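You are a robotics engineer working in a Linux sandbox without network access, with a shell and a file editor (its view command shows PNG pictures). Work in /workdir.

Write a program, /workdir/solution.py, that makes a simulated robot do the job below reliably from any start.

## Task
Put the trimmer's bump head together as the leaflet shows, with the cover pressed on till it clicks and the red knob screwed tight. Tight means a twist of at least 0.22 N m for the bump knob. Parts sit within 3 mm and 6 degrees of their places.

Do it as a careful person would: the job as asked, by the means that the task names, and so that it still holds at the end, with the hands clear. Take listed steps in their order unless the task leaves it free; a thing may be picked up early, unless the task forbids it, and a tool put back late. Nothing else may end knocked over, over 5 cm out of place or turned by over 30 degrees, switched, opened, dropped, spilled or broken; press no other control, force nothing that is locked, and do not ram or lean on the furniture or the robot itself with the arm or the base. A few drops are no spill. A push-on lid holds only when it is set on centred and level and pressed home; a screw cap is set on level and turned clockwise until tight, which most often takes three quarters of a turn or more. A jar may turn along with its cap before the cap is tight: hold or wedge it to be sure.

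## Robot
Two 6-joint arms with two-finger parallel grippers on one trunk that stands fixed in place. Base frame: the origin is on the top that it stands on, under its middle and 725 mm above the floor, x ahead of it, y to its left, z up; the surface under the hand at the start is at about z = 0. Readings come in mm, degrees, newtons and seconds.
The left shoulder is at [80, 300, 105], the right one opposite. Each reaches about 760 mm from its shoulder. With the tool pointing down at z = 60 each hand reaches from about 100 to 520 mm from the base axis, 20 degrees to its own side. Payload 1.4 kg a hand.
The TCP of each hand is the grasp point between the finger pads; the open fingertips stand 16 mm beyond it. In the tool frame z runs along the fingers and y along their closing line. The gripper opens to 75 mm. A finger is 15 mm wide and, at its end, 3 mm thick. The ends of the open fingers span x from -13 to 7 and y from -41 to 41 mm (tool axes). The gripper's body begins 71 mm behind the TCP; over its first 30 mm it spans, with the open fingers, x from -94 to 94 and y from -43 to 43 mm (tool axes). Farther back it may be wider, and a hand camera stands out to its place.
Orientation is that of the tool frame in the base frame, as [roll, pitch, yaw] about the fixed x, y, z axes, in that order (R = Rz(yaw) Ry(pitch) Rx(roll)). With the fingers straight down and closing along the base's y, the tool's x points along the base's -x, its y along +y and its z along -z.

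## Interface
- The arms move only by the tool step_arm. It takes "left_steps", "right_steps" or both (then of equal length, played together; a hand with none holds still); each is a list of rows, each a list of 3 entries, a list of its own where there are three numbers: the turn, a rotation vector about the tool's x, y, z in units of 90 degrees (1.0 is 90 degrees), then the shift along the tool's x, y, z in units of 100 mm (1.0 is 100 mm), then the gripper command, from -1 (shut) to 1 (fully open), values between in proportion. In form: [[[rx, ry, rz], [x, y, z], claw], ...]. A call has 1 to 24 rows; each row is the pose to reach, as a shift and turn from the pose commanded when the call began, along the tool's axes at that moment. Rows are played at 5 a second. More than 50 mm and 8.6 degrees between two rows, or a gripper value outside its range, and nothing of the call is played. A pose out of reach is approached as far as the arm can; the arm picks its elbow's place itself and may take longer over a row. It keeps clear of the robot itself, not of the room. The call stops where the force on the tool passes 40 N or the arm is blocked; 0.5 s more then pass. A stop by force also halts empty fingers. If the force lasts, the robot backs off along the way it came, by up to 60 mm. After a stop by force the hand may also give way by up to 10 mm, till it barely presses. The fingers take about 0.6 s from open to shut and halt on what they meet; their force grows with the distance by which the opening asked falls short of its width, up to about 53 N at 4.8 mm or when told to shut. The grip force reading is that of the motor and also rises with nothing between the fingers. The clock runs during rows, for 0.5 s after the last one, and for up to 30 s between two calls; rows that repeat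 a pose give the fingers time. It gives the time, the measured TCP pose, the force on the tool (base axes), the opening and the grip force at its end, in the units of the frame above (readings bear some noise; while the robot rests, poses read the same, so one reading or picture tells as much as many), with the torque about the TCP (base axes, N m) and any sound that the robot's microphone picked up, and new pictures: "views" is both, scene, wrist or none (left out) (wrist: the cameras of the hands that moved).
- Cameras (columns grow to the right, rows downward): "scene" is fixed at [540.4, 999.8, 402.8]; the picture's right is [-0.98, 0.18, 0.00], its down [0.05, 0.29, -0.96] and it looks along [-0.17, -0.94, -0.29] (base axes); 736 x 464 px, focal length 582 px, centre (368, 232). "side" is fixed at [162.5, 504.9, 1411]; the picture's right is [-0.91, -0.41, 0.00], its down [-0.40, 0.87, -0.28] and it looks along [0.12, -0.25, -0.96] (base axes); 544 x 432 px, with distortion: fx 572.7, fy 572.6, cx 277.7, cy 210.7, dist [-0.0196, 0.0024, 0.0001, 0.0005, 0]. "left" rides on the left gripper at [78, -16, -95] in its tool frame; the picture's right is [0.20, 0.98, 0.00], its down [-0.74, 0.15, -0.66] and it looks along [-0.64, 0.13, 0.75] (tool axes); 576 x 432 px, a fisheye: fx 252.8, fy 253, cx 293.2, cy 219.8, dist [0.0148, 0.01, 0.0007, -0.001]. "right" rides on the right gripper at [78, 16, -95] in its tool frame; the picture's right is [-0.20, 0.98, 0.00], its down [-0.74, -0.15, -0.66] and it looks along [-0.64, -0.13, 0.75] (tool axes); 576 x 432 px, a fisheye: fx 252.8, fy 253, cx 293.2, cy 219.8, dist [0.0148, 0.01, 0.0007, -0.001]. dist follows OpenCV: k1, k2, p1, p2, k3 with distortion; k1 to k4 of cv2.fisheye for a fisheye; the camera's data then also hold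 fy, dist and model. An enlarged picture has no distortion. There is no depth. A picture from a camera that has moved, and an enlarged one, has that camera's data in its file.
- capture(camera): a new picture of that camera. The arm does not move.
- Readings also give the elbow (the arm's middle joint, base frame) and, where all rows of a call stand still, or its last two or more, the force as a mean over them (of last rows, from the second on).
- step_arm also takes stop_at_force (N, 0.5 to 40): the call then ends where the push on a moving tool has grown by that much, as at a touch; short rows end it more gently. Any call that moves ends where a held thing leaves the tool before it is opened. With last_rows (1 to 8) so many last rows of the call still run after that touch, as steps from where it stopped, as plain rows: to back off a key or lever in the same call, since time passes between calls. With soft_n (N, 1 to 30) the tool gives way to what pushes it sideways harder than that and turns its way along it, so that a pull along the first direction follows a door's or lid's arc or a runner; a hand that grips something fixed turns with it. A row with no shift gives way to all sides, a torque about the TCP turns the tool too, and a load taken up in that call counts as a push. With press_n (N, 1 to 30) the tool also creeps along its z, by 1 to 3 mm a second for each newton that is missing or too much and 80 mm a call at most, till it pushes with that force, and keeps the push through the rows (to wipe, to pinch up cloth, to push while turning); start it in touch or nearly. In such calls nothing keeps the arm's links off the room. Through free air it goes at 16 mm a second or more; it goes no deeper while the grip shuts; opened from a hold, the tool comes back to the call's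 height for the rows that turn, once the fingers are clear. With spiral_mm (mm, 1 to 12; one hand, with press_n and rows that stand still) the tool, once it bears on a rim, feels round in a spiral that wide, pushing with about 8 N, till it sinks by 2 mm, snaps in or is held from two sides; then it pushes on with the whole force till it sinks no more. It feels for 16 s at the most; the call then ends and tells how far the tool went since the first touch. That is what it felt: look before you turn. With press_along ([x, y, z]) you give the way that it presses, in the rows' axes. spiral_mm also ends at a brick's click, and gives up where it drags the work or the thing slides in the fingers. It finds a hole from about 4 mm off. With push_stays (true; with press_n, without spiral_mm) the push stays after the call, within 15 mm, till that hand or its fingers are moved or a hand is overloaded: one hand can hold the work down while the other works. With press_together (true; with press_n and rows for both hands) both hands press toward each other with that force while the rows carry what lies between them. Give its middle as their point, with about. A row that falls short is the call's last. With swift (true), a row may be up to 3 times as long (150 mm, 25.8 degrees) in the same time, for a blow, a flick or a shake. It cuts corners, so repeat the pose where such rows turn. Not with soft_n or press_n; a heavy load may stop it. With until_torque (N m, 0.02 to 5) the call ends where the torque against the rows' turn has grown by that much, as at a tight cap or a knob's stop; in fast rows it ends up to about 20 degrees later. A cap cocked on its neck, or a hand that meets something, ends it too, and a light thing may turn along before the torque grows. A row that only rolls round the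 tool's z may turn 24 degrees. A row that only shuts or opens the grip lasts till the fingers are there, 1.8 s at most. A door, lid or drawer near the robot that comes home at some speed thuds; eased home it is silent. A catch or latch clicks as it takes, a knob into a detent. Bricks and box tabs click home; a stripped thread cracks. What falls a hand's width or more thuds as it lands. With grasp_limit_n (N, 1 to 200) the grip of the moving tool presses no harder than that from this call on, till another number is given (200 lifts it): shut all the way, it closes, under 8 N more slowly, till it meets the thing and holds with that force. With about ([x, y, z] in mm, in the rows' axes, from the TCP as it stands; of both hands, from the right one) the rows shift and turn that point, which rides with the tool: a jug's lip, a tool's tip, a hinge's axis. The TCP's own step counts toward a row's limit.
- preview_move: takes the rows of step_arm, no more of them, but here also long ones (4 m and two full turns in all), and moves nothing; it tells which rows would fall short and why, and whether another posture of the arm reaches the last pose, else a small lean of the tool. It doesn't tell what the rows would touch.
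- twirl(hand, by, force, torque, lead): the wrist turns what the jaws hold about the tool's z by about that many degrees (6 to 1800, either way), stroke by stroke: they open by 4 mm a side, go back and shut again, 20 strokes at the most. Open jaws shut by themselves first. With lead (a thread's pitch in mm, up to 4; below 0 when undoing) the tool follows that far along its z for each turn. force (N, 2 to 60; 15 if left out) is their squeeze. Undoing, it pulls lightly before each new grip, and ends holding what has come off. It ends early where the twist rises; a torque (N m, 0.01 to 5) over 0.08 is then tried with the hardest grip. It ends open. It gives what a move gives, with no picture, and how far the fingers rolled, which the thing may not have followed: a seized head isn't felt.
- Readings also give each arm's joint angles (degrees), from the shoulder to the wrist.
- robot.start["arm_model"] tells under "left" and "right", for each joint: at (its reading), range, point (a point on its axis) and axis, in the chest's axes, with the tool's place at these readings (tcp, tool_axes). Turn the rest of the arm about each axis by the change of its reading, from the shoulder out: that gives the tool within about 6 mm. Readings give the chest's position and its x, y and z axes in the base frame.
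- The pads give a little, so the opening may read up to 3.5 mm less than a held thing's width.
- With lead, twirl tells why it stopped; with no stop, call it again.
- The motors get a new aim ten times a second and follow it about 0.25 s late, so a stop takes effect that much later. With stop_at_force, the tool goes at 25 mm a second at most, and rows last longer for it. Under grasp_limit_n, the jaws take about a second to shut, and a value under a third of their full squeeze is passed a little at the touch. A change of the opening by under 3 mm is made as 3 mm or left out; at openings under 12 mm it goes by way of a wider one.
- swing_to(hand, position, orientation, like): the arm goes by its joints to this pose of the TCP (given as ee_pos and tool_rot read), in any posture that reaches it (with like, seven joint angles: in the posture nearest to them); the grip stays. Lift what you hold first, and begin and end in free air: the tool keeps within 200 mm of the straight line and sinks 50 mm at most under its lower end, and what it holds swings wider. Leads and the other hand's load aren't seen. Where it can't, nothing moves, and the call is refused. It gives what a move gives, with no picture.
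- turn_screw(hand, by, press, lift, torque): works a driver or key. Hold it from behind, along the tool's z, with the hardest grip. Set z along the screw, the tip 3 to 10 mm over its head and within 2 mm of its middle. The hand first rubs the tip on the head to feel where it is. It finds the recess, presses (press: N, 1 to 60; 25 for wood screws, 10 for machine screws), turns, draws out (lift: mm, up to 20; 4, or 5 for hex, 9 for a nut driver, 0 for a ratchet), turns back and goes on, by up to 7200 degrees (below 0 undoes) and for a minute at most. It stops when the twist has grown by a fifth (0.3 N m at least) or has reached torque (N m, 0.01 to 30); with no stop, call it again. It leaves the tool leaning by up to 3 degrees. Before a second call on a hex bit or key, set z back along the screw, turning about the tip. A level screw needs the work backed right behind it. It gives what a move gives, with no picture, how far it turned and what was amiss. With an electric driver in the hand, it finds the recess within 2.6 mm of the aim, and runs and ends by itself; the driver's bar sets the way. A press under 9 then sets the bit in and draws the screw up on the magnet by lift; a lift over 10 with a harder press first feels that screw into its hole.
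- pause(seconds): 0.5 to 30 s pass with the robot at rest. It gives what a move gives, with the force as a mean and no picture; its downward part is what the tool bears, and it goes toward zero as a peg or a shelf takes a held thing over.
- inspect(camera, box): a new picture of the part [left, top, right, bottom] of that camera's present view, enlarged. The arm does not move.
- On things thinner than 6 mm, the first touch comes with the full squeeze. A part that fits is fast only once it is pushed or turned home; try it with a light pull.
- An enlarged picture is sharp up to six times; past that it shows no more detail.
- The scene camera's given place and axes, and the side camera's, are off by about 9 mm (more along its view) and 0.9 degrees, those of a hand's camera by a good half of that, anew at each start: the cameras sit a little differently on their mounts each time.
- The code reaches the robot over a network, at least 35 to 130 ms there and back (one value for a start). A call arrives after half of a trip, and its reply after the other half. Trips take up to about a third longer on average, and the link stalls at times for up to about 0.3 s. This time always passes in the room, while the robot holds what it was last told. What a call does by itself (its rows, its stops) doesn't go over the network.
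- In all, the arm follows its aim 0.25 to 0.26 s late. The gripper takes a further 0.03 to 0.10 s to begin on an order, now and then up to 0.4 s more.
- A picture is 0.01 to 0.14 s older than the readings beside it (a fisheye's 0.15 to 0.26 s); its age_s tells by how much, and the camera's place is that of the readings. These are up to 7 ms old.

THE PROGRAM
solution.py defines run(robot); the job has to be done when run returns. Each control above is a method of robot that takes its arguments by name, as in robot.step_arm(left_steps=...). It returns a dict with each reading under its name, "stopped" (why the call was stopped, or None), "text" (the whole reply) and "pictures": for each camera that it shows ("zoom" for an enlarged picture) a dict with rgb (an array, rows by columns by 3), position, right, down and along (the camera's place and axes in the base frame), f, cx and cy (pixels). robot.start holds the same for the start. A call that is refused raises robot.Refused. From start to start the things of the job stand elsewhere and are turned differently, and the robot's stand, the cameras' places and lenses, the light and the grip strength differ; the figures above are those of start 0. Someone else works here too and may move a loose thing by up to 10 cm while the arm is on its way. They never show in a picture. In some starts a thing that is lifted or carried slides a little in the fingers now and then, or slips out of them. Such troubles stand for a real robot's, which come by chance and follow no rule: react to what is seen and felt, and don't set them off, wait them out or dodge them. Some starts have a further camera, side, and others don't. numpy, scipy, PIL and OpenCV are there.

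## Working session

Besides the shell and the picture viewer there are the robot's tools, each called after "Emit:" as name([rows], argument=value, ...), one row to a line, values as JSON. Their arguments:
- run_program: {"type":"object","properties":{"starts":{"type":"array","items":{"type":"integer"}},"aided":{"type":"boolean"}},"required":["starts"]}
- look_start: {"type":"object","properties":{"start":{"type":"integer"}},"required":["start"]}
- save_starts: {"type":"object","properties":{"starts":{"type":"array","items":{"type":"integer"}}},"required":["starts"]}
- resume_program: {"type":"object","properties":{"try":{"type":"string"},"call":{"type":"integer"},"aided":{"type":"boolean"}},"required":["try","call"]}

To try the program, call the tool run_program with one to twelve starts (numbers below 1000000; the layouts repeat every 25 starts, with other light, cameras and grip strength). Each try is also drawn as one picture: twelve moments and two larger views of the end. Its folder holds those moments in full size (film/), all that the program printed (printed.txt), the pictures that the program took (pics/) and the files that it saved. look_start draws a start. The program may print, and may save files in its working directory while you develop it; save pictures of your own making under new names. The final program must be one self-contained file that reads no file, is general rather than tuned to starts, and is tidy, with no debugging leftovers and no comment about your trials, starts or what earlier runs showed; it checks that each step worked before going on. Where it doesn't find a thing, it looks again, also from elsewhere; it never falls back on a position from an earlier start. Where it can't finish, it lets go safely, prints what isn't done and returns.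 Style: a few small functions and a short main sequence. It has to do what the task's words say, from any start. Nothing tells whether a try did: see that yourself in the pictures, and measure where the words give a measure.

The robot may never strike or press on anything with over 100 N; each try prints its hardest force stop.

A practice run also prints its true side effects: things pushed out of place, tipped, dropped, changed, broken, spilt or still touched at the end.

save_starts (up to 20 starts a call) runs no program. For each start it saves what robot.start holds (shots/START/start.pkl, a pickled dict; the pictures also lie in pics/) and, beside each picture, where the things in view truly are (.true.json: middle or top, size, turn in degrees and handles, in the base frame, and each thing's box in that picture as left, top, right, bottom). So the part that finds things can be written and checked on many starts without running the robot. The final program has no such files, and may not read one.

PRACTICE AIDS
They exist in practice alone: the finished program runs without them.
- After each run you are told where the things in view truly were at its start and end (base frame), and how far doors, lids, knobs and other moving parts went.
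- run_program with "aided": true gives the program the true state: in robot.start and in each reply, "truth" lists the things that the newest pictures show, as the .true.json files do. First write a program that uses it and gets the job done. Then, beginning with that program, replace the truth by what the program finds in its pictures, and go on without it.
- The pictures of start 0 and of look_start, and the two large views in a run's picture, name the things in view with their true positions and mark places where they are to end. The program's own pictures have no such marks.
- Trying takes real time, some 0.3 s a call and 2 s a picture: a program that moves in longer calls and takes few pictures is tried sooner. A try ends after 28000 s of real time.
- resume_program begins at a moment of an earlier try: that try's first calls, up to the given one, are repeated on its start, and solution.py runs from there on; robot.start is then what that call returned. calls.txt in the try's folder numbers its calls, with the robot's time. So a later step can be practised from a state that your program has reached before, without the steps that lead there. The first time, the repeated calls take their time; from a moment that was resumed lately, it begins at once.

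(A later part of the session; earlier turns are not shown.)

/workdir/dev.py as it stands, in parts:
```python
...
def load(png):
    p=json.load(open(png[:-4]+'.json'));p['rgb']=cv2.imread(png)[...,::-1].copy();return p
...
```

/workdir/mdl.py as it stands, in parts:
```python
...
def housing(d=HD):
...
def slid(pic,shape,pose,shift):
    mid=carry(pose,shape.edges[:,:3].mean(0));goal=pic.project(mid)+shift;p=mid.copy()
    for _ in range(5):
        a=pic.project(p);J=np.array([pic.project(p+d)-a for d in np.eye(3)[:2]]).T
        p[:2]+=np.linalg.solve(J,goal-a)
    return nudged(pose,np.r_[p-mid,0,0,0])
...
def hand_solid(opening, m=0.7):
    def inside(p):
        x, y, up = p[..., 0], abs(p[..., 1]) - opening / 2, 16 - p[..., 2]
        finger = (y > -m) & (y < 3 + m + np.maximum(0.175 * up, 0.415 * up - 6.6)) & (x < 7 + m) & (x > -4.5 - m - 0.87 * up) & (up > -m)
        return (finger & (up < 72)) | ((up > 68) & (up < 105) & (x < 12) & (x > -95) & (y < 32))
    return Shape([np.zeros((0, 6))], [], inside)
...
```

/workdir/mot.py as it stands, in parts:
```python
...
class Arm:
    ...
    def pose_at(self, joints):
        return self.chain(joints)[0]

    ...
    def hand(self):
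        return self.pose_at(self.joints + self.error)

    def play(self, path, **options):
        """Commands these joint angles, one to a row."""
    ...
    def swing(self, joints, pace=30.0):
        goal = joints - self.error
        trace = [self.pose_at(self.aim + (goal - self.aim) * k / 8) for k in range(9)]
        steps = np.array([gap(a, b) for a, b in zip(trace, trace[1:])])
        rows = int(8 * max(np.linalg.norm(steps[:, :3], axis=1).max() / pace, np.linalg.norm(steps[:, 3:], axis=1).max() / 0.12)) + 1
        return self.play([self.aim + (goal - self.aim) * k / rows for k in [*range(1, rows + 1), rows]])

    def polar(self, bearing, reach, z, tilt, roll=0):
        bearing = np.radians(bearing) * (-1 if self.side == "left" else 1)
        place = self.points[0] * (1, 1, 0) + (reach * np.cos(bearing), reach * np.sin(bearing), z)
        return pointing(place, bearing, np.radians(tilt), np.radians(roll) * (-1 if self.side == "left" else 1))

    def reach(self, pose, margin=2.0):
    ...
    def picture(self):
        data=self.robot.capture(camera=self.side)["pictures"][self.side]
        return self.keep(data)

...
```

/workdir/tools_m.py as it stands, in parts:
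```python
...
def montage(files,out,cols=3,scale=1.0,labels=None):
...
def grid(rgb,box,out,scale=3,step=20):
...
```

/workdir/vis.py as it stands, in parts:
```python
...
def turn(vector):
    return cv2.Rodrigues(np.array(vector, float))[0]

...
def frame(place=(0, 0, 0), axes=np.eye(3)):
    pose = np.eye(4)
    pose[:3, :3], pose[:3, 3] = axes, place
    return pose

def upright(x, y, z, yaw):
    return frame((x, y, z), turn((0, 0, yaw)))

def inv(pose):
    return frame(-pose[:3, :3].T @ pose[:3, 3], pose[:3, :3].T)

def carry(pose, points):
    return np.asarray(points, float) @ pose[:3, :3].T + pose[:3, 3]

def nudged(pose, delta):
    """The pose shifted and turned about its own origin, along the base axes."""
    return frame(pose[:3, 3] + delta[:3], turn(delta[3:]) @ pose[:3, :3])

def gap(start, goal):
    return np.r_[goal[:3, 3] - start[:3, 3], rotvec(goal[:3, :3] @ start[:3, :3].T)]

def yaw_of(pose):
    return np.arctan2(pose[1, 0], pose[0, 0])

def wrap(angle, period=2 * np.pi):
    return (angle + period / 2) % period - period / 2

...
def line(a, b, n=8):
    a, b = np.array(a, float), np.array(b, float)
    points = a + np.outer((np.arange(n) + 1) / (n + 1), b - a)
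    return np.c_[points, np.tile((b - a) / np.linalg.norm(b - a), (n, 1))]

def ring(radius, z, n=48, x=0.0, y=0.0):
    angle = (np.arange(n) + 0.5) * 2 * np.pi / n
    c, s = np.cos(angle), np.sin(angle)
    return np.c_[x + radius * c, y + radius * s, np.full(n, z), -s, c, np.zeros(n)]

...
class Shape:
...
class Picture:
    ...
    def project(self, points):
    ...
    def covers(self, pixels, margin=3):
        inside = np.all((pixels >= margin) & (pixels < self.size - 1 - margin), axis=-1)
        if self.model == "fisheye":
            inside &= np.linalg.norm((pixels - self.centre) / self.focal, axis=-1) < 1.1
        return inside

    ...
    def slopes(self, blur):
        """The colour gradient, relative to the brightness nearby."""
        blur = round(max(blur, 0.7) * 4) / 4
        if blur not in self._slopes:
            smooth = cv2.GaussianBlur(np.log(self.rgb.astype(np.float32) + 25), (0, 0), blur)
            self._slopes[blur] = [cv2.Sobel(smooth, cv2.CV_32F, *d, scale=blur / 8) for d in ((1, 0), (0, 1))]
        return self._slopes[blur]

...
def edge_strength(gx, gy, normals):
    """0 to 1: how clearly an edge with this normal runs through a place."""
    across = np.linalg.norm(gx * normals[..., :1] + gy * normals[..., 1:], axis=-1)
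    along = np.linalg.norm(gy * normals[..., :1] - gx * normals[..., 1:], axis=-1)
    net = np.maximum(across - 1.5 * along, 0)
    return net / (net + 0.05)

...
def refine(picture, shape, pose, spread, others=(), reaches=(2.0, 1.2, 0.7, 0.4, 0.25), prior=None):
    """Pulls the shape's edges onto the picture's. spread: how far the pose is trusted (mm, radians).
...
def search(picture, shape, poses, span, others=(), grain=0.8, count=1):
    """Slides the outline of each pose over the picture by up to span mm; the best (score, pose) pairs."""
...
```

View /workdir/tmp/m.png

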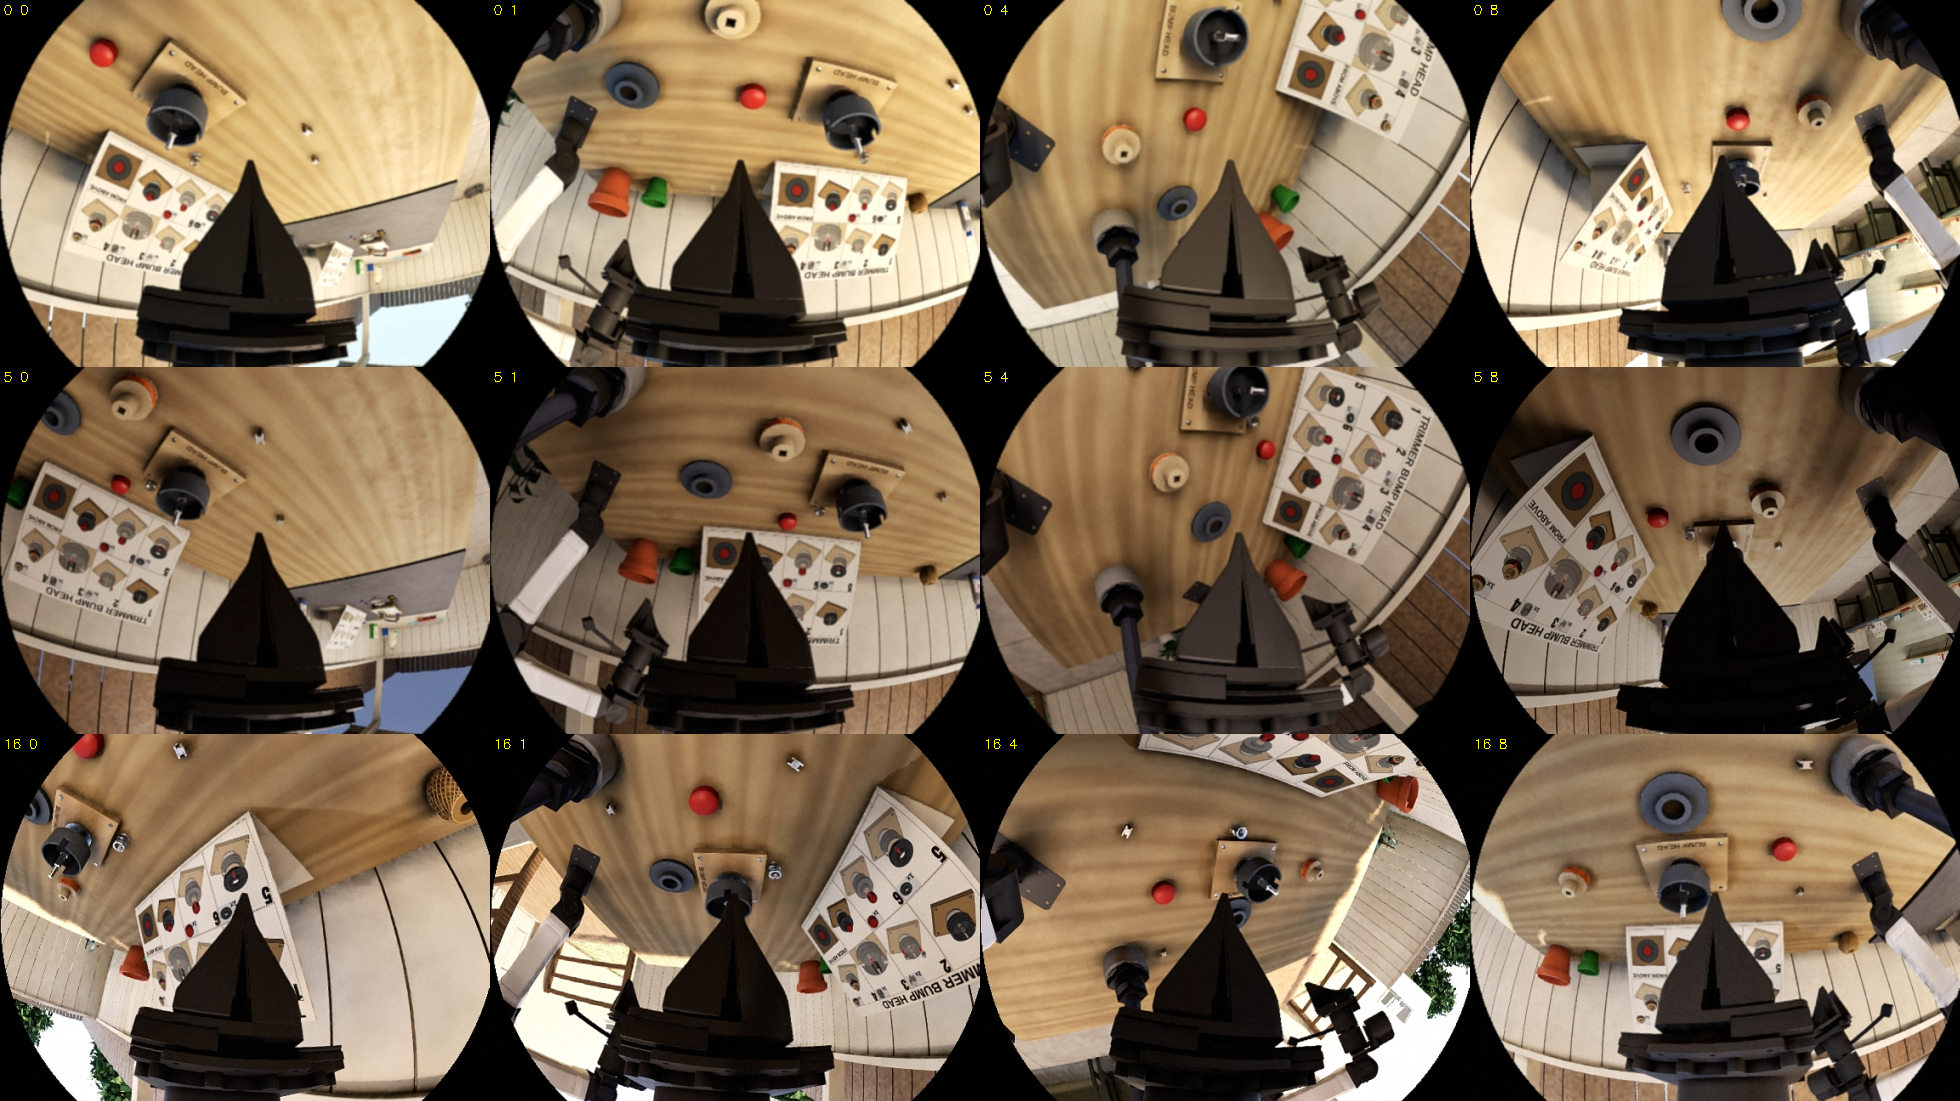

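```bash
cd /workdir && cat t3.py t4.py && cat > t6.py <<'E'
from mdl import *
from mot import Arm
import pickle,glob,sys,json
from scipy.optimize import least_squares
out=pickle.load(open('tmp/cal.pkl','rb'));D={}
for n,obs in out.items():
    L,S=pickle.load(open(f'runs/008_start{n}/log.pkl','rb'))
    class R: start=S
    A={s:Arm(R,s) for s in ('left','right')};obs=[o for o in obs if o['sc']>.3]
    def errs(x):
        H=upright(x[0],x[1],0,x[2]);r=[]
        for o in obs:
            k=3+9*(o['side']=='right');P=A[o['side']].pose_at(o['joints']+x[k:k+6])@o['M']@frame(axes=turn(x[k+6:k+9]))@o['rel']
            r.append(gap(nudged(H,np.array([0,0,60,0,0,0.])),P@frame((0,0,60))))
        return np.array(r)
    def res(x):
        r=errs(x);return np.concatenate([np.linalg.cholesky(np.linalg.inv(np.linalg.inv(o['I']+1e-6*np.eye(6))+np.diag([1,1,1,.005,.005,.005])**2)).T@e for o,e in zip(obs,r)]+[x[3:]/np.tile([.04]*6+[.008]*3,2)])
    x=least_squares(res,np.r_[obs[0]['P'][:2,3],yaw_of(obs[0]['P']),np.zeros(18)],loss='soft_l1').x
    M={o['side']:o['M'] for o in obs};V=[]
    for e in L:
        if e['tag']=='survey' and e['side'] in M:
            k=3+9*(e['side']=='right');a=A[e['side']]
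            V.append(dict(side=e['side'],data=e['data'],hand=a.pose_at(e['joints']+x[k:k+6]),cal=a.pose_at(e['joints']+x[k:k+6])@M[e['side']]@frame(axes=turn(x[k+6:k+9])),raw=a.pose_at(e['joints'])@M[e['side']],rawhand=a.pose_at(e['joints'])))
    T={}
    for f in glob.glob(f'shots/{n}/pics/*.true.json'):
        for t in json.load(open(f))['things']: T[(t['name'],tuple(t['centre']))]=t
    D[n]=dict(views=V,H=upright(x[0],x[1],0,x[2]),truth=list(T.values()))
    print(n,len(V),[ (t['centre'][:2],t['yaw']) for t in T.values() if t['name']=='leaflet'])
pickle.dump(D,open('tmp/survey.pkl','wb'))
E
python3 t6.py; cat > t7.py <<'E'
from mdl import *
import pickle
from tools_m import *
D=pickle.load(open('tmp/survey.pkl','rb'));ims=[]
for n,k in ((5,4),(5,8),(0,0),(16,1)):
    d=D[n];v=d['views'][k];p=Picture(v['data'],v['cal']);t=[t for t in d['truth'] if t['name']=='leaflet'][0]
    P=upright(*t['centre'][:2],0,np.radians(t['yaw']))
    im=cv2.resize(np.ascontiguousarray(p.rgb[...,::-1]),None,fx=1.6,fy=1.6,interpolation=cv2.INTER_CUBIC)
    for x in (-210,210):
        for y,z,c in ((96.5,0,(0,0,255)),(-96.5,0,(0,255,0)),(-96.5,265,(255,0,0)),(96.5,265,(255,0,255)),(0,265,(0,255,255))):
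            cv2.circle(im,tuple((p.project(carry(P,(x,y,z)))*1.6).astype(int)),3,c,-1)
    ims.append(im)
montage(ims,'tmp/m.png',2,1)
E
python3 t7.py
```

```text
from mdl import *
import pickle,glob,tools_m as t
from scipy.optimize import least_squares
np.set_printoptions(precision=2,suppress=True)
FD=dict(ax=6,ay=2.6,az=13,kx=7,ky=7,kz=-14,ox=8,oy=17,bx=-6,bz=15,fx=3,fz=15,cx=-48,iy=0,cy=0,w30=2,w0=0)
def fingers(d,w):
    g=type('G',(),d)
    e=np.vstack([line((g.ax,g.ay,g.az),(g.kx,g.ky,g.kz),14),line((g.kx,g.ky,g.kz),(g.ox,g.oy,-33),12),line((g.fx,g.iy,g.bz),(g.bx,g.iy,g.bz),8),line((g.bx,g.iy,g.bz),(g.cx,g.cy,-25),16),line((g.ax,0.3,g.fz),(g.ax,g.ay-.3,g.fz),3)])
    e[:,1]+=(w+(g.w30 if 20<w<40 else g.w0 if w<5 else 0))/2
    return np.vstack([e,e*(1,-1,1,1,-1,1)])
G=[]
for f in sorted(glob.glob('runs/008_start*/log.pkl')):
    L,_=pickle.load(open(f,'rb'))
    for s in ('left','right'):
        F=[l for l in L if l['tag']=='fing' and l['side']==s]
        G.append([(Picture(l['data'],l['mount']),l['width']) for l in F])

def shp(d,w):
    def inside(p):
        y=abs(p[...,1])-w/2;up=15-p[...,2]
        return (y>0.4)&(y<1.5+.1*up)&(p[...,0]<3)&(p[...,0]>-4-.8*up)&(up>1)&(up<70)
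    return Shape([fingers(d,w)],[],inside)
d=dict(FD);D=[np.zeros(6) for g in G];free=[k for k in FD if k not in('iy','fx','az','kz')]
for k,g in enumerate(G):
    p,w=g[0];sh=shp(d,w);s,P,shift=search(p,sh,[frame(p.pose[:3,2]*z) for z in (-9,-6,-3,0,3,6,9)],12,grain=.7)[0]
    P[:3,3]+=p.pose[:3,:2]@shift/p.scale(np.zeros(3));D[k]=gap(np.eye(4),P)
sp=np.array([4,4,4,.008,.008,.008])
for reach in (2.5,2,1.5,1,.7,.5,.5,.3,.3):
    obs=[]
    for g,dl in zip(G,D):
        P=nudged(np.eye(4),dl)
        for p,w in g:
            e,keep=visible_edges(p,shp(d,w),P);px_,n=drawn(p,e,P);s=p.scale(np.zeros(3));o,st=nearest_edges(p,px_,n,reach*s);obs.append((keep,px_+o[:,None]*n,n,st,s))
    def res(x):
        dd=dict(d);dd.update(zip(free,x));r=[(x[:len(free)]-[FD[k] for k in free])*0.01];i=0
        for k,g in enumerate(G):
            dl=x[len(free)+6*k:][:6];P=nudged(np.eye(4),dl);r.append(dl/sp*.15)
            for p,w in g:
                keep,tp,n,st,s=obs[i];i+=1
                r.append(((p.project(carry(P,fingers(dd,w)[keep,:3]))-tp)*n).sum(1)*st/s)
        return np.concatenate(r)
    R=least_squares(res,np.r_[[d[k] for k in free],np.ravel(D)],loss='cauchy',f_scale=reach*.4,x_scale=np.r_[np.ones(len(free)),np.tile([1,1,1,.01,.01,.01],len(G))],max_nfev=12);x=R.x
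    d.update(zip(free,x));D=x[len(free):].reshape(-1,6)
print({k:round(float(v),2) for k,v in d.items()},np.median(abs(R.fun)))
print(np.c_[D[:,:3],np.degrees(D[:,3:])],D.mean(0))
t.montage([show(p,shp(d,w),nudged(np.eye(4),D[k])) for k in (0,7) for p,w in G[k]],'tmp/m1.png',3,.9)
pickle.dump(D,open('tmp/mounts.pkl','wb'))
from mdl import *
from mot import Arm
import pickle,glob,tools_m as t
np.set_printoptions(precision=2,suppress=True,linewidth=150)
HH=pickle.load(open('tmp/housings.pkl','rb'));sh=housing();out={}
for f in sorted(glob.glob('runs/008_start*/log.pkl')):
    n=int(f.split('start')[1].split('/')[0]);L,st=pickle.load(open(f,'rb'))
    class R: start=st
    out[n]=[]
    for s in ('left','right'):
        a=Arm(R,s);l=[l for l in L if l['tag']=='fing' and l['side']==s][0]
        M,sc,P=calibrate_mount(l['data'],l['mount'],l['width']);print(n,s,round(sc,2),P[:3,3],np.degrees(rotvec(P)),end=' | ')
        for l in L:
            if l['tag']!='cal' or l['side']!=s: continue
            cam=a.pose_at(l['joints'])@M;p=Picture(l['data'],cam);oth=[(hand_solid(75),a.pose_at(l['joints']))]
            P=upright(HH[n][0],HH[n][1],0,HH[n][2])
            c=[]
            for _,P,shift in search(p,sh,[nudged(P,np.array([0,0,z,0,0,y])) for z in(-30,-15,0,15,30) for y in (-.07,0,.07)],70,oth,grain=1.5,count=3):
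                P=slid(p,sh,P,shift);P,sc,I=refine(p,sh,P,np.array([30,30,30,.1,.1,.1]),oth,reaches=(4,3,2,1.2,.7,.4,.25));c.append((sc,P,I))
            sc,P,I=max(c,key=lambda x:x[0]);print('%.2f'%sc,end=' ')
            out[n].append(dict(side=s,joints=l['joints'],aim=l['aim'],M=M,rel=inv(cam)@P,I=I,sc=sc,P=P))
        print()
pickle.dump(out,open('tmp/cal.pkl','wb'))
0 14 [([687.0, 37.0], -137.0)]
10 14 [([379.0, -411.0], -177.0)]
11 14 [([555.0, 133.0], -88.0)]
14 14 [([635.0, 287.0], -93.0)]
16 14 [([533.0, 173.0], -47.0)]
2 14 []
22 14 [([451.0, 374.0], -6.0)]
5 14 [([549.0, -149.0], -136.0)]
7 14 [([487.0, 302.0], -78.0)]
```

View /workdir/tmp/m.png

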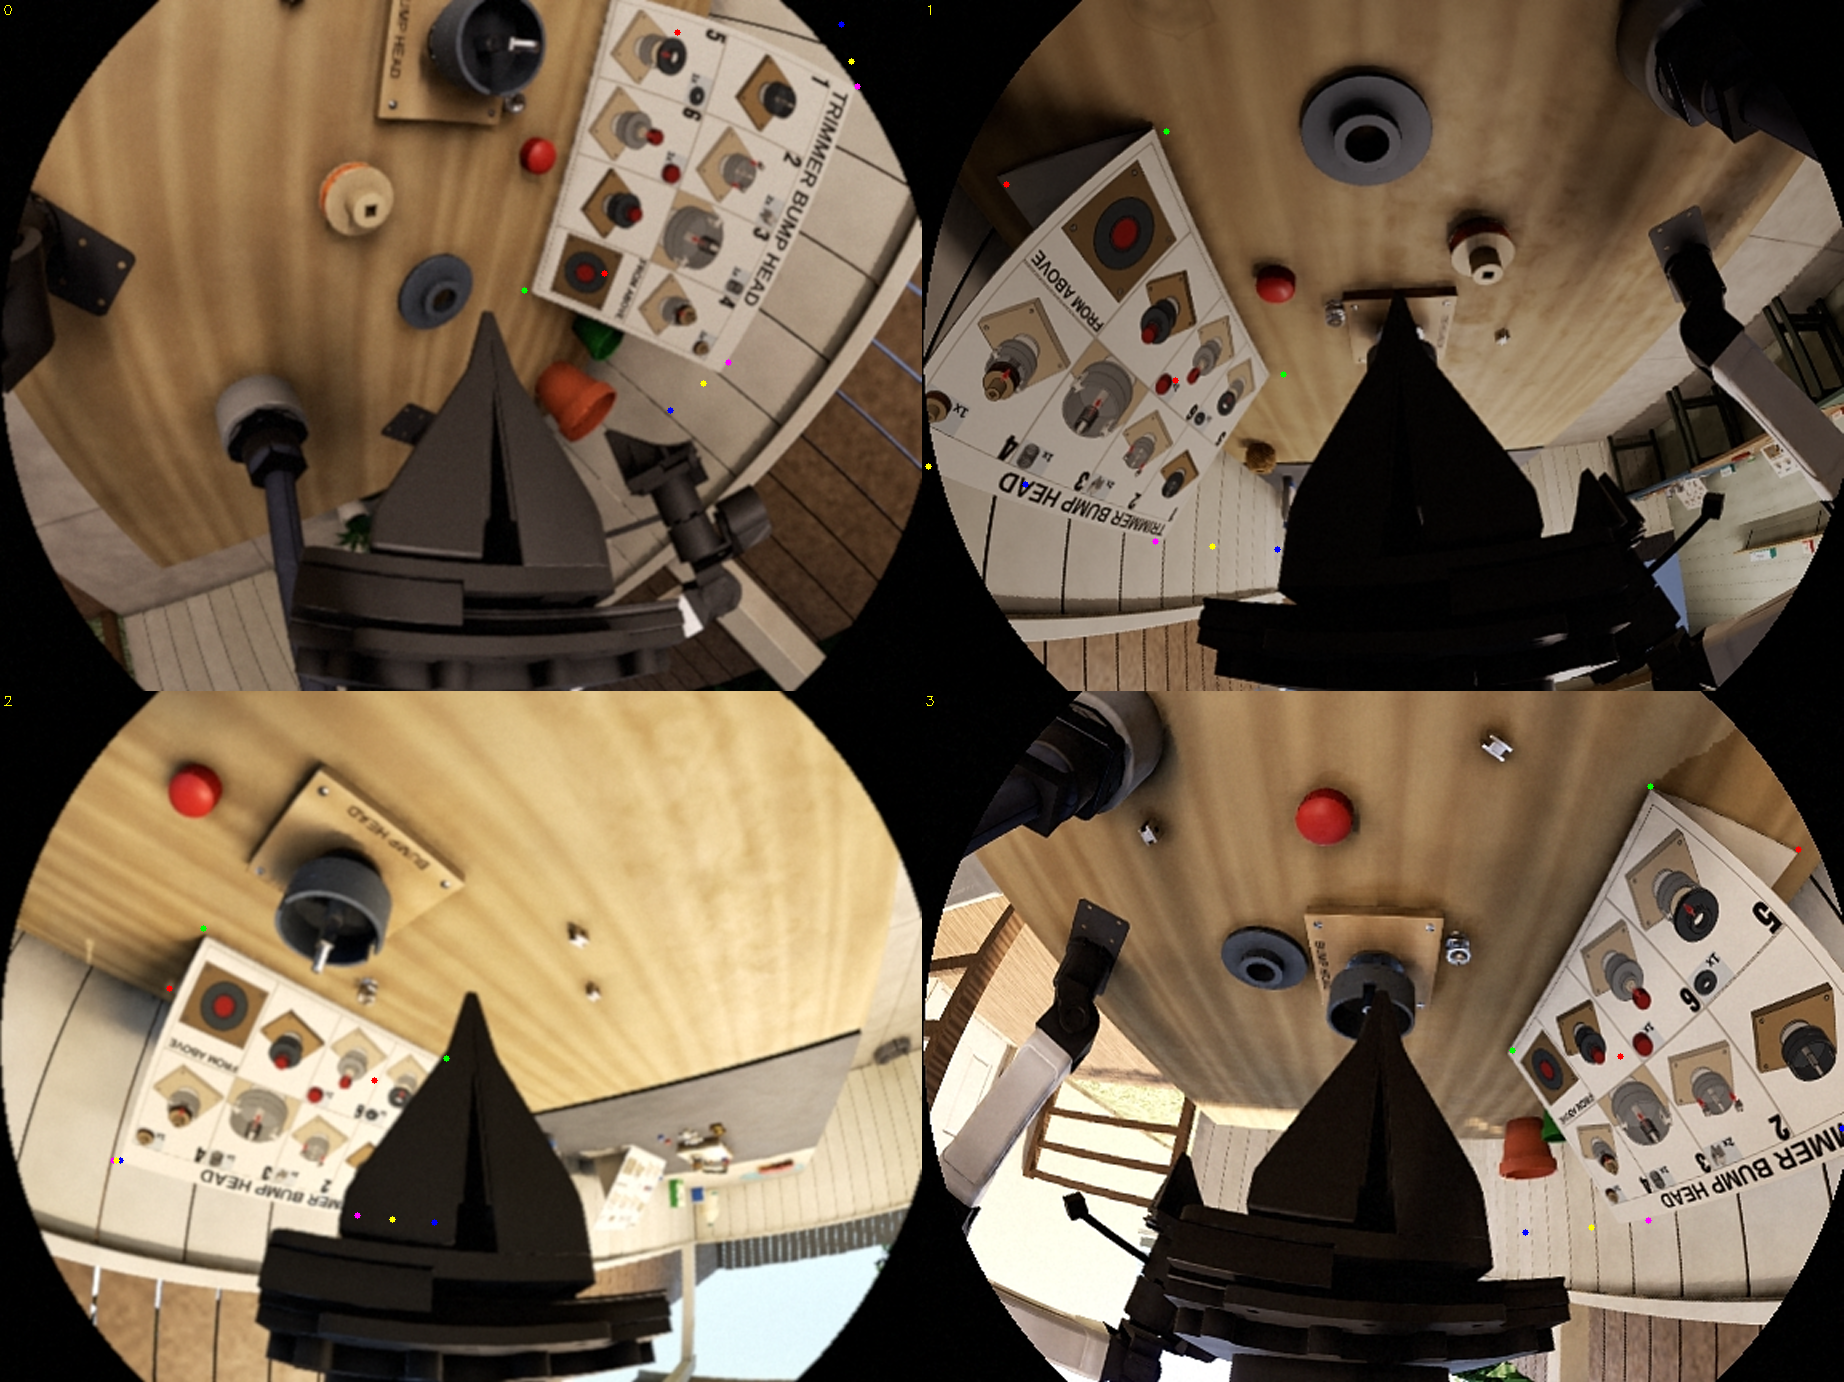

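```bash
cd /workdir && cat > t8.py <<'E'
from mdl import *
from dev import load
from tools_m import *
p=load('runs/003_start0/pics/001_zoom.png');cv2.imwrite('tmp/m2.png',cv2.resize(p['rgb'][...,::-1],None,fx=1.6,fy=1.6))
src=np.float32([(56,61),(425,18),(624,284),(222,455)])
H=cv2.getPerspectiveTransform(src,np.float32([(0,0),(420,0),(420,323),(0,323)])*2+20)
im=cv2.warpPerspective(p['rgb'],H,(880,700))
grid(im,(0,0,880,700),'tmp/m.png',1.3,40)
E
python3 t8.py
```

```text
(no output)
```

View /workdir/tmp/m.png

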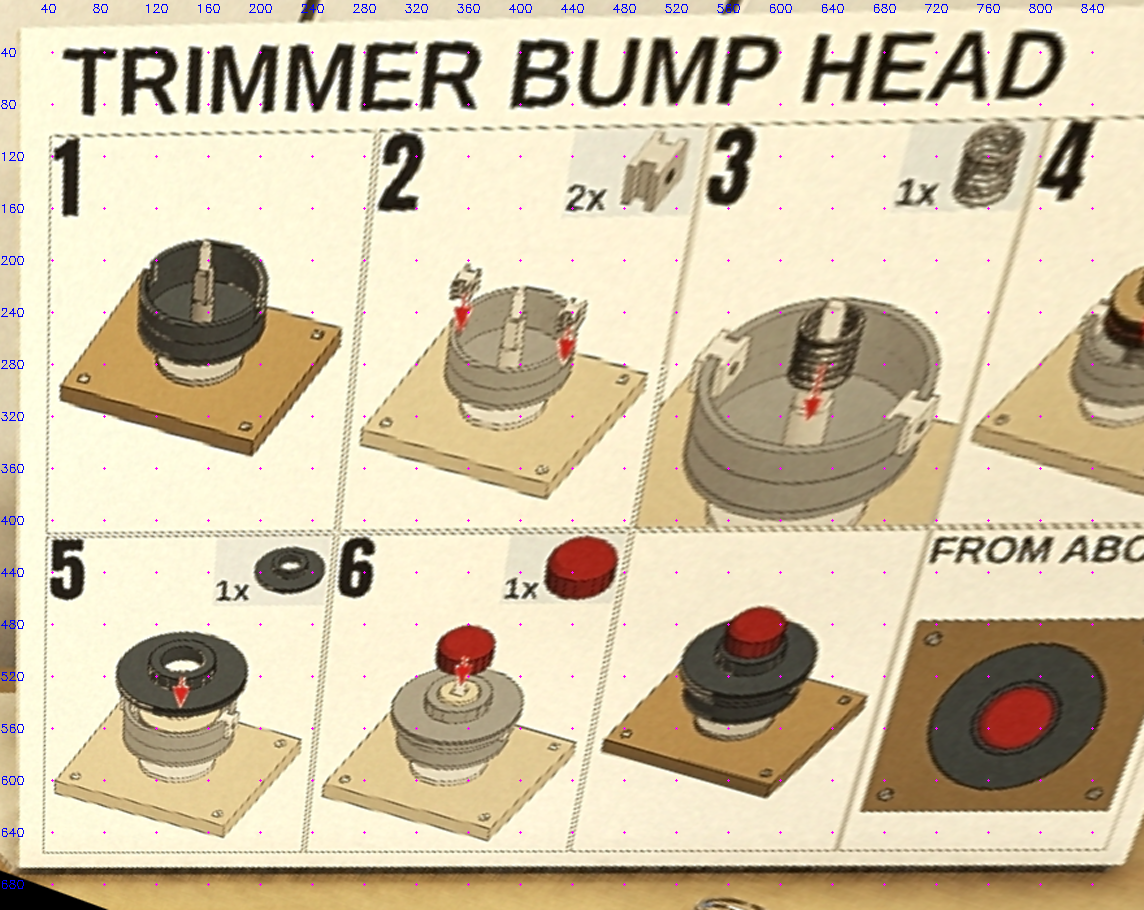

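```bash
cd /workdir && sed -i 's/(425,18)/(489,11)/' t8.py && python3 t8.py
```

```text
(no output)
```

View /workdir/tmp/m.png

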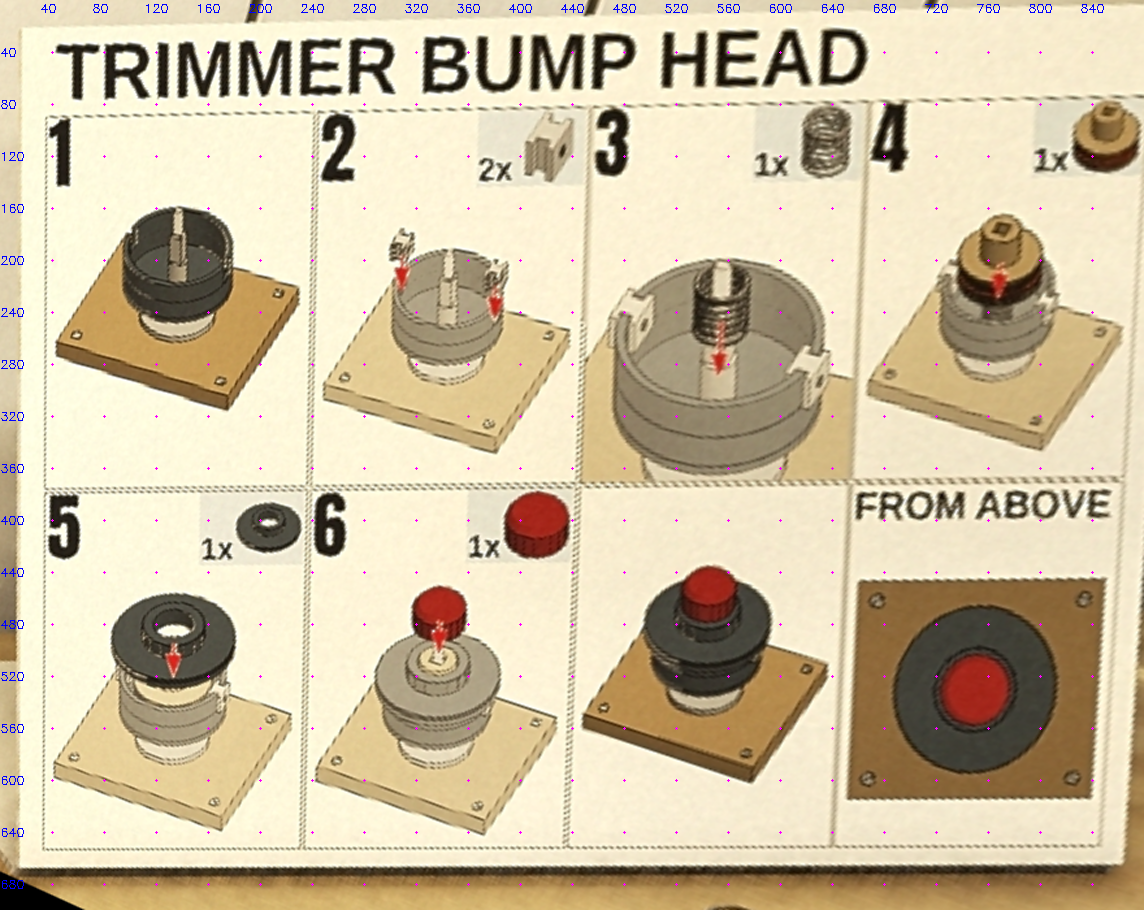

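```bash
cd /workdir && cat >> mdl.py <<'E'

def in_wedge(p):
    return (abs(p[..., 0]) < 210) & (p[..., 1] < 100) & (p[..., 2] > 0) & (p[..., 2] < 1.43 * (p[..., 1] + 92))
LD=dict(w=210,L=320,y0=-96,z0=2,sl=55,c=101,r0=7,r1=147,r2=285,u0=106,u1=199,v0=25,v1=107,ra=30,rb=13,t0=295,t1=315)
def leaflet(d=LD):
    g=type('G',(),d)
    e=[line((u,0,0),(u,g.L,0),14) for u in (-g.w,g.w)]+[line((-g.w,v,0),(g.w,v,0),20) for v in (0,g.L,g.r1,g.r2)]
    e+=[line((k*g.c,g.r0,0),(k*g.c,g.r2,0),12) for k in (-1,0,1)]
    e+=[line((g.u0,v,0),(g.u1,v,0),6) for v in (g.v0,g.v1)]+[line((u,g.v0,0),(u,g.v1,0),6) for u in (g.u0,g.u1)]
    e+=[ring(g.ra,0,12,(g.u0+g.u1)/2,(g.v0+g.v1)/2)]
    e=np.vstack(e);R=turn((np.radians(g.sl),0,0))
    return Shape([np.c_[e[:,:3]@R.T+(0,g.y0,g.z0),e[:,3:]@R.T]],[],in_wedge)

def edge_layers(picture, blur, slack):
    """For 12 directions, how clearly an edge runs within slack pixels of each place, less the clutter round it."""
    gx, gy = picture.slopes(blur)
    layers = [edge_strength(gx, gy, np.array([np.cos(a), np.sin(a)], np.float32)) for a in np.arange(12) * np.pi / 12]
    layers = [cv2.GaussianBlur(cv2.dilate(layer, np.ones((2 * slack + 1,) * 2)), (0, 0), 0.8) for layer in layers]
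    layers = np.array(layers)
    return layers - cv2.GaussianBlur(layers.mean(axis=0), (0, 0), 2 + slack)

def sweep(picture, layers, edges, places, yaws):
    """How well the edges fit the picture at each place (x, y) and yaw on the table."""
    scores = np.zeros(len(places))
    for first in range(0, len(places), 4000):
        part = slice(first, first + 4000)
        axes = Rotation.from_euler("z", yaws[part, None]).as_matrix().transpose(0, 2, 1)
        points = edges[:, :3] @ axes + np.c_[places[part], np.zeros(len(axes))][:, None]
        pixels = picture.project(points)
        along = picture.project(points + edges[:, 3:] @ axes) - pixels
        kinds = np.round(np.arctan2(-along[..., 0], along[..., 1]) * 12 / np.pi).astype(int) % 12
        u, v = (pixels + 0.5).astype(int).clip(0, picture.size - 1).transpose(2, 0, 1)
        scores[part] = (layers[kinds, v, u] * picture.covers(pixels)).mean(axis=1)
    return scores

def table_grid(pitch):
    return np.mgrid[-40:720:pitch, -520:600:pitch].reshape(2, -1).T.astype(float)

def peaks(places, scores, apart, count):
    found, scores = [], scores.copy()
    for _ in range(count):
        best = scores.argmax()
        found.append(best)
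        scores[np.linalg.norm(places - places[best], axis=1) < apart] = -9
    return found
E
cat > t9.py <<'E'
from mdl import *
import pickle,time
D=pickle.load(open('tmp/survey.pkl','rb'))
E=np.vstack([ring(42.9,80,32),ring(39,80,24)])
for n,d in D.items():
    print(n,end=': ')
    for k in (0,1,3,7,8,10):
        v=d['views'][k];p=Picture(v['data'],v['raw']);t=time.time()
        g=table_grid(4);g=g[(g[:,0]>130)&(g[:,0]<500)&(abs(g[:,1])<380)];g=g[p.covers(p.project(np.c_[g,np.full(len(g),80)]))]
        s=sweep(p,edge_layers(p,.7,1),E,g,np.zeros(len(g)))
        print(' |',*['%.2f%s'%(s[i],'*' if np.linalg.norm(g[i]-d['H'][:2,3])<45 else '') for i in peaks(g,s,50,2)],end='')
    print(' t%.1f'%(time.time()-t))
E
python3 t9.py
```

```text
0:  | 0.42* 0.22 | 0.34* 0.30 | 0.20* 0.20 | 0.41* 0.23 | 0.24 0.17 | 0.27 0.19 t0.3
10:  | 0.50 0.38 | 0.48 0.24 | 0.45 0.39* | 0.34* 0.27 | 0.40* 0.31 | 0.44* 0.35 t0.3
11:  | 0.46 0.39* | 0.46* 0.45 | 0.44* 0.43 | 0.30 0.20 | 0.37 0.34* | 0.37* 0.23 t0.3
14:  | 0.45* 0.29 | 0.48* 0.39 | 0.42 0.27 | 0.43 0.24 | 0.44 0.21 | 0.43 0.23 t0.3
16:  | 0.40* 0.18 | 0.46 0.32* | 0.43* 0.42 | 0.47* 0.36 | 0.42* 0.40 | 0.45* 0.43 t0.3
2:  | 0.46* 0.34 | 0.36 0.28* | 0.40 0.17 | 0.33 0.20 | 0.39* 0.38 | 0.37 0.21 t0.3
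22:  | 0.40* 0.39 | 0.42* 0.31 | 0.42 0.26 | 0.44 0.35 | 0.41 0.24 | 0.40 0.39* t0.3
5:  | 0.25 0.25 | 0.30 0.25 | 0.30 0.28 | 0.47* 0.26 | 0.38 0.27 | 0.45* 0.39 t0.3
7:  | 0.35 0.25* | 0.35* 0.23 | 0.20 0.19 | 0.23 0.20 | 0.40 0.22* | 0.22 0.21 t0.3
```

```bash
cd /workdir && cat >> mdl.py <<'E'

def locate(picture, shape, guess, span, yaws, heights, spread, others=(), grain=1.0, tries=3):
    """Searches round the guess and refines the best matches: (score, pose, information)."""
    poses = [nudged(guess, np.array([0, 0, z, 0, 0, yaw])) for z in heights for yaw in yaws]
    results = [(0.0, guess, np.zeros((6, 6)))]
    reaches = [r for r in (4, 3, 2, 1.2, 0.7, 0.4, 0.25) if r <= 2.7 * grain]
    for _, pose, shift in search(picture, shape, poses, span, others, grain, tries):
        pose, score, information = refine(picture, shape, slid(picture, shape, pose, shift), spread, others, reaches)
        results.append((score, pose, information))
    return max(results, key=lambda result: result[0])
E
cat > t9.py <<'E'
from mdl import *
import pickle,time
D=pickle.load(open('tmp/survey.pkl','rb'))
E=np.vstack([ring(42.9,80,32),ring(39,80,24)]);sh=housing()
for n,d in D.items():
    print(n,end=': ')
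    for k in (0,1,7,8):
        v=d['views'][k];p=Picture(v['data'],v['raw']);t=time.time()
        g=table_grid(4);g=g[(g[:,0]>130)&(g[:,0]<500)&(abs(g[:,1])<380)];g=g[p.covers(p.project(np.c_[g,np.full(len(g),80)]))]
        s=sweep(p,edge_layers(p,.7,1),E,g,np.zeros(len(g)));print(' |',end='')
        for i in peaks(g,s,50,3):
            sc,P,_=locate(p,sh,upright(*g[i],0,0),15,np.arange(18)*np.pi/18,(-20,0,20),np.array([30,30,20,.06,.06,.1]),[(hand_solid(0),v['rawhand'])],1.5)
            print(' %.2f%s'%(sc,'*%d'%np.degrees(wrap(yaw_of(P)-yaw_of(d['H']),np.pi)) if np.linalg.norm(g[i]-d['H'][:2,3])<45 else ''),end='')
    print(' t%.1f'%(time.time()-t))
E
python3 t9.py
```

```text
0:  | 0.31*-2 0.11 0.10 | 0.31*-2 0.21 0.11 | 0.33*-2 0.10 0.24 | 0.11 0.08 0.20 t2.2
10:  | 0.22 0.28 0.12 | 0.21 0.13 0.13 | 0.47*0 0.18 0.19 | 0.42*0 0.17 0.14 t2.4
11:  | 0.17 0.31*0 0.10 | 0.31*0 0.17 0.15 | 0.16 0.11 0.13 | 0.22 0.34*-2 0.11 t2.1
14:  | 0.31*-1 0.16 0.11 | 0.32*-1 0.14 0.18 | 0.17 0.10 0.12 | 0.17 0.07 0.15 t2.0
16:  | 0.41*1 0.10 0.32 | 0.20 0.33*1 0.12 | 0.37*0 0.21 0.16 | 0.35*0 0.17 0.19 t1.9
2:  | 0.59*0 0.23 0.10 | 0.19 0.53*0 0.15 | 0.21 0.14 0.11 | 0.38*1 0.24 0.38 t2.1
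22:  | 0.33*-3 0.16 0.13 | 0.33*-3 0.14 0.12 | 0.17 0.34 0.15 | 0.17 0.14 0.10 t1.9
5:  | 0.14 0.31 0.13 | 0.30 0.18 0.12 | 0.38*0 0.19 0.10 | 0.19 0.12 0.11 t3.0
7:  | 0.22 0.52*-5 0.22 | 0.49*-5 0.11 0.15 | 0.11 0.14 0.10 | 0.34 0.34*2 0.13 t2.9
```

```bash
cd /workdir && cat > solution.py <<'E'
import sys; sys.path.insert(0,'/workdir')
from mot import *
import pickle,os
def run(robot):
    a=Arm(robot,'left');out=[]
    def go(P): return a.swing(a.reach(P))
    h=a.hand();o=h[:2,3]-a.points[0,:2];b=-np.degrees(np.arctan2(o[1],o[0]))
    go(a.polar(b,np.hypot(*o)-10,max(h[2,3],160),10));go(a.polar(b,200,220,20));go(a.polar(0,200,220,20))
    for P in (a.polar(0,200,200,20),a.polar(-10,330,150,10)):
        go(P);base=a.aim.copy();rec=[]
        for k in list(range(0,9))+list(range(7,-9,-1))+list(range(-7,1)):
            a.play([base+np.radians(.15*k)*np.array([1,1,1,2,2,2])]*2);rec.append(np.r_[a.aim,a.joints])
        out.append(np.array(rec))
    pickle.dump(out,open('log.pkl','wb'))
E
```

```text
(no output)
```

Emit:
run_program(starts=[0,3])

```text
start 0: the program ran to its end; ended at 75 s after 71 calls; force stops 0; side effects: none; picture: runs/009_start0/film.png
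truly, at the start (base frame, mm): line eyelet middle [529.0, 420.0, 8.0], turned -40.0 degrees; line eyelet middle [438.0, 375.0, 8.0], turned -25.0 degrees; coil spring middle [562.0, 150.0, 12.0], turned 115.0 degrees; line spool middle [160.0, 114.0, 24.0], turned -54.0 degrees; spool cover middle [128.0, -91.0, 11.0], turned -47.0 degrees; bump knob middle [282.0, 44.0, 13.0], turned 31.0 degrees; flower pot middle [346.0, -375.0, 37.0], turned -135.0 degrees; flower pot middle [233.0, -445.0, 60.0], turned -135.0 degrees; leaflet middle [687.0, 37.0, 133.0], turned -137.0 degrees
truly, at the end (base frame, mm): line eyelet middle [529.0, 420.0, 8.0], turned -40.0 degrees; line eyelet middle [438.0, 375.0, 8.0], turned -25.0 degrees; coil spring middle [562.0, 150.0, 12.0], turned 115.0 degrees; line spool middle [160.0, 114.0, 24.0], turned -54.0 degrees; spool cover middle [128.0, -91.0, 11.0], turned -47.0 degrees; bump knob middle [282.0, 44.0, 13.0], turned 31.0 degrees; flower pot middle [346.0, -375.0, 37.0], turned -135.0 degrees; flower pot middle [233.0, -445.0, 60.0], turned -135.0 degrees; leaflet middle [687.0, 37.0, 133.0], turned -137.0 degrees

start 3: the program ran to its end; ended at 76 s after 71 calls; force stops 0; side effects: none; picture: runs/009_start3/film.png
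truly, at the start (base frame, mm): line eyelet middle [365.0, 331.0, 8.0], turned -159.0 degrees; line eyelet middle [470.0, 57.0, 8.0], turned 125.0 degrees; coil spring middle [327.0, 164.0, 12.0], turned 154.0 degrees; line spool middle [506.0, 161.0, 24.0], turned 148.0 degrees; spool cover middle [188.0, -42.0, 11.0], turned -34.0 degrees; bump knob middle [425.0, -5.0, 13.0], turned 172.0 degrees; flower pot middle [346.0, -445.0, 37.0], turned -135.0 degrees; flower pot middle [233.0, -516.0, 60.0], turned -135.0 degrees; leaflet middle [581.0, -104.0, 133.0], turned -130.0 degrees
truly, at the end (base frame, mm): line eyelet middle [365.0, 331.0, 8.0], turned -159.0 degrees; line eyelet middle [470.0, 57.0, 8.0], turned 125.0 degrees; coil spring middle [327.0, 164.0, 12.0], turned 154.0 degrees; line spool middle [506.0, 161.0, 24.0], turned 148.0 degrees; spool cover middle [188.0, -42.0, 11.0], turned -34.0 degrees; bump knob middle [425.0, -5.0, 13.0], turned 172.0 degrees; flower pot middle [346.0, -445.0, 37.0], turned -135.0 degrees; flower pot middle [233.0, -516.0, 60.0], turned -135.0 degrees; leaflet middle [581.0, -104.0, 133.0], turned -130.0 degrees
```

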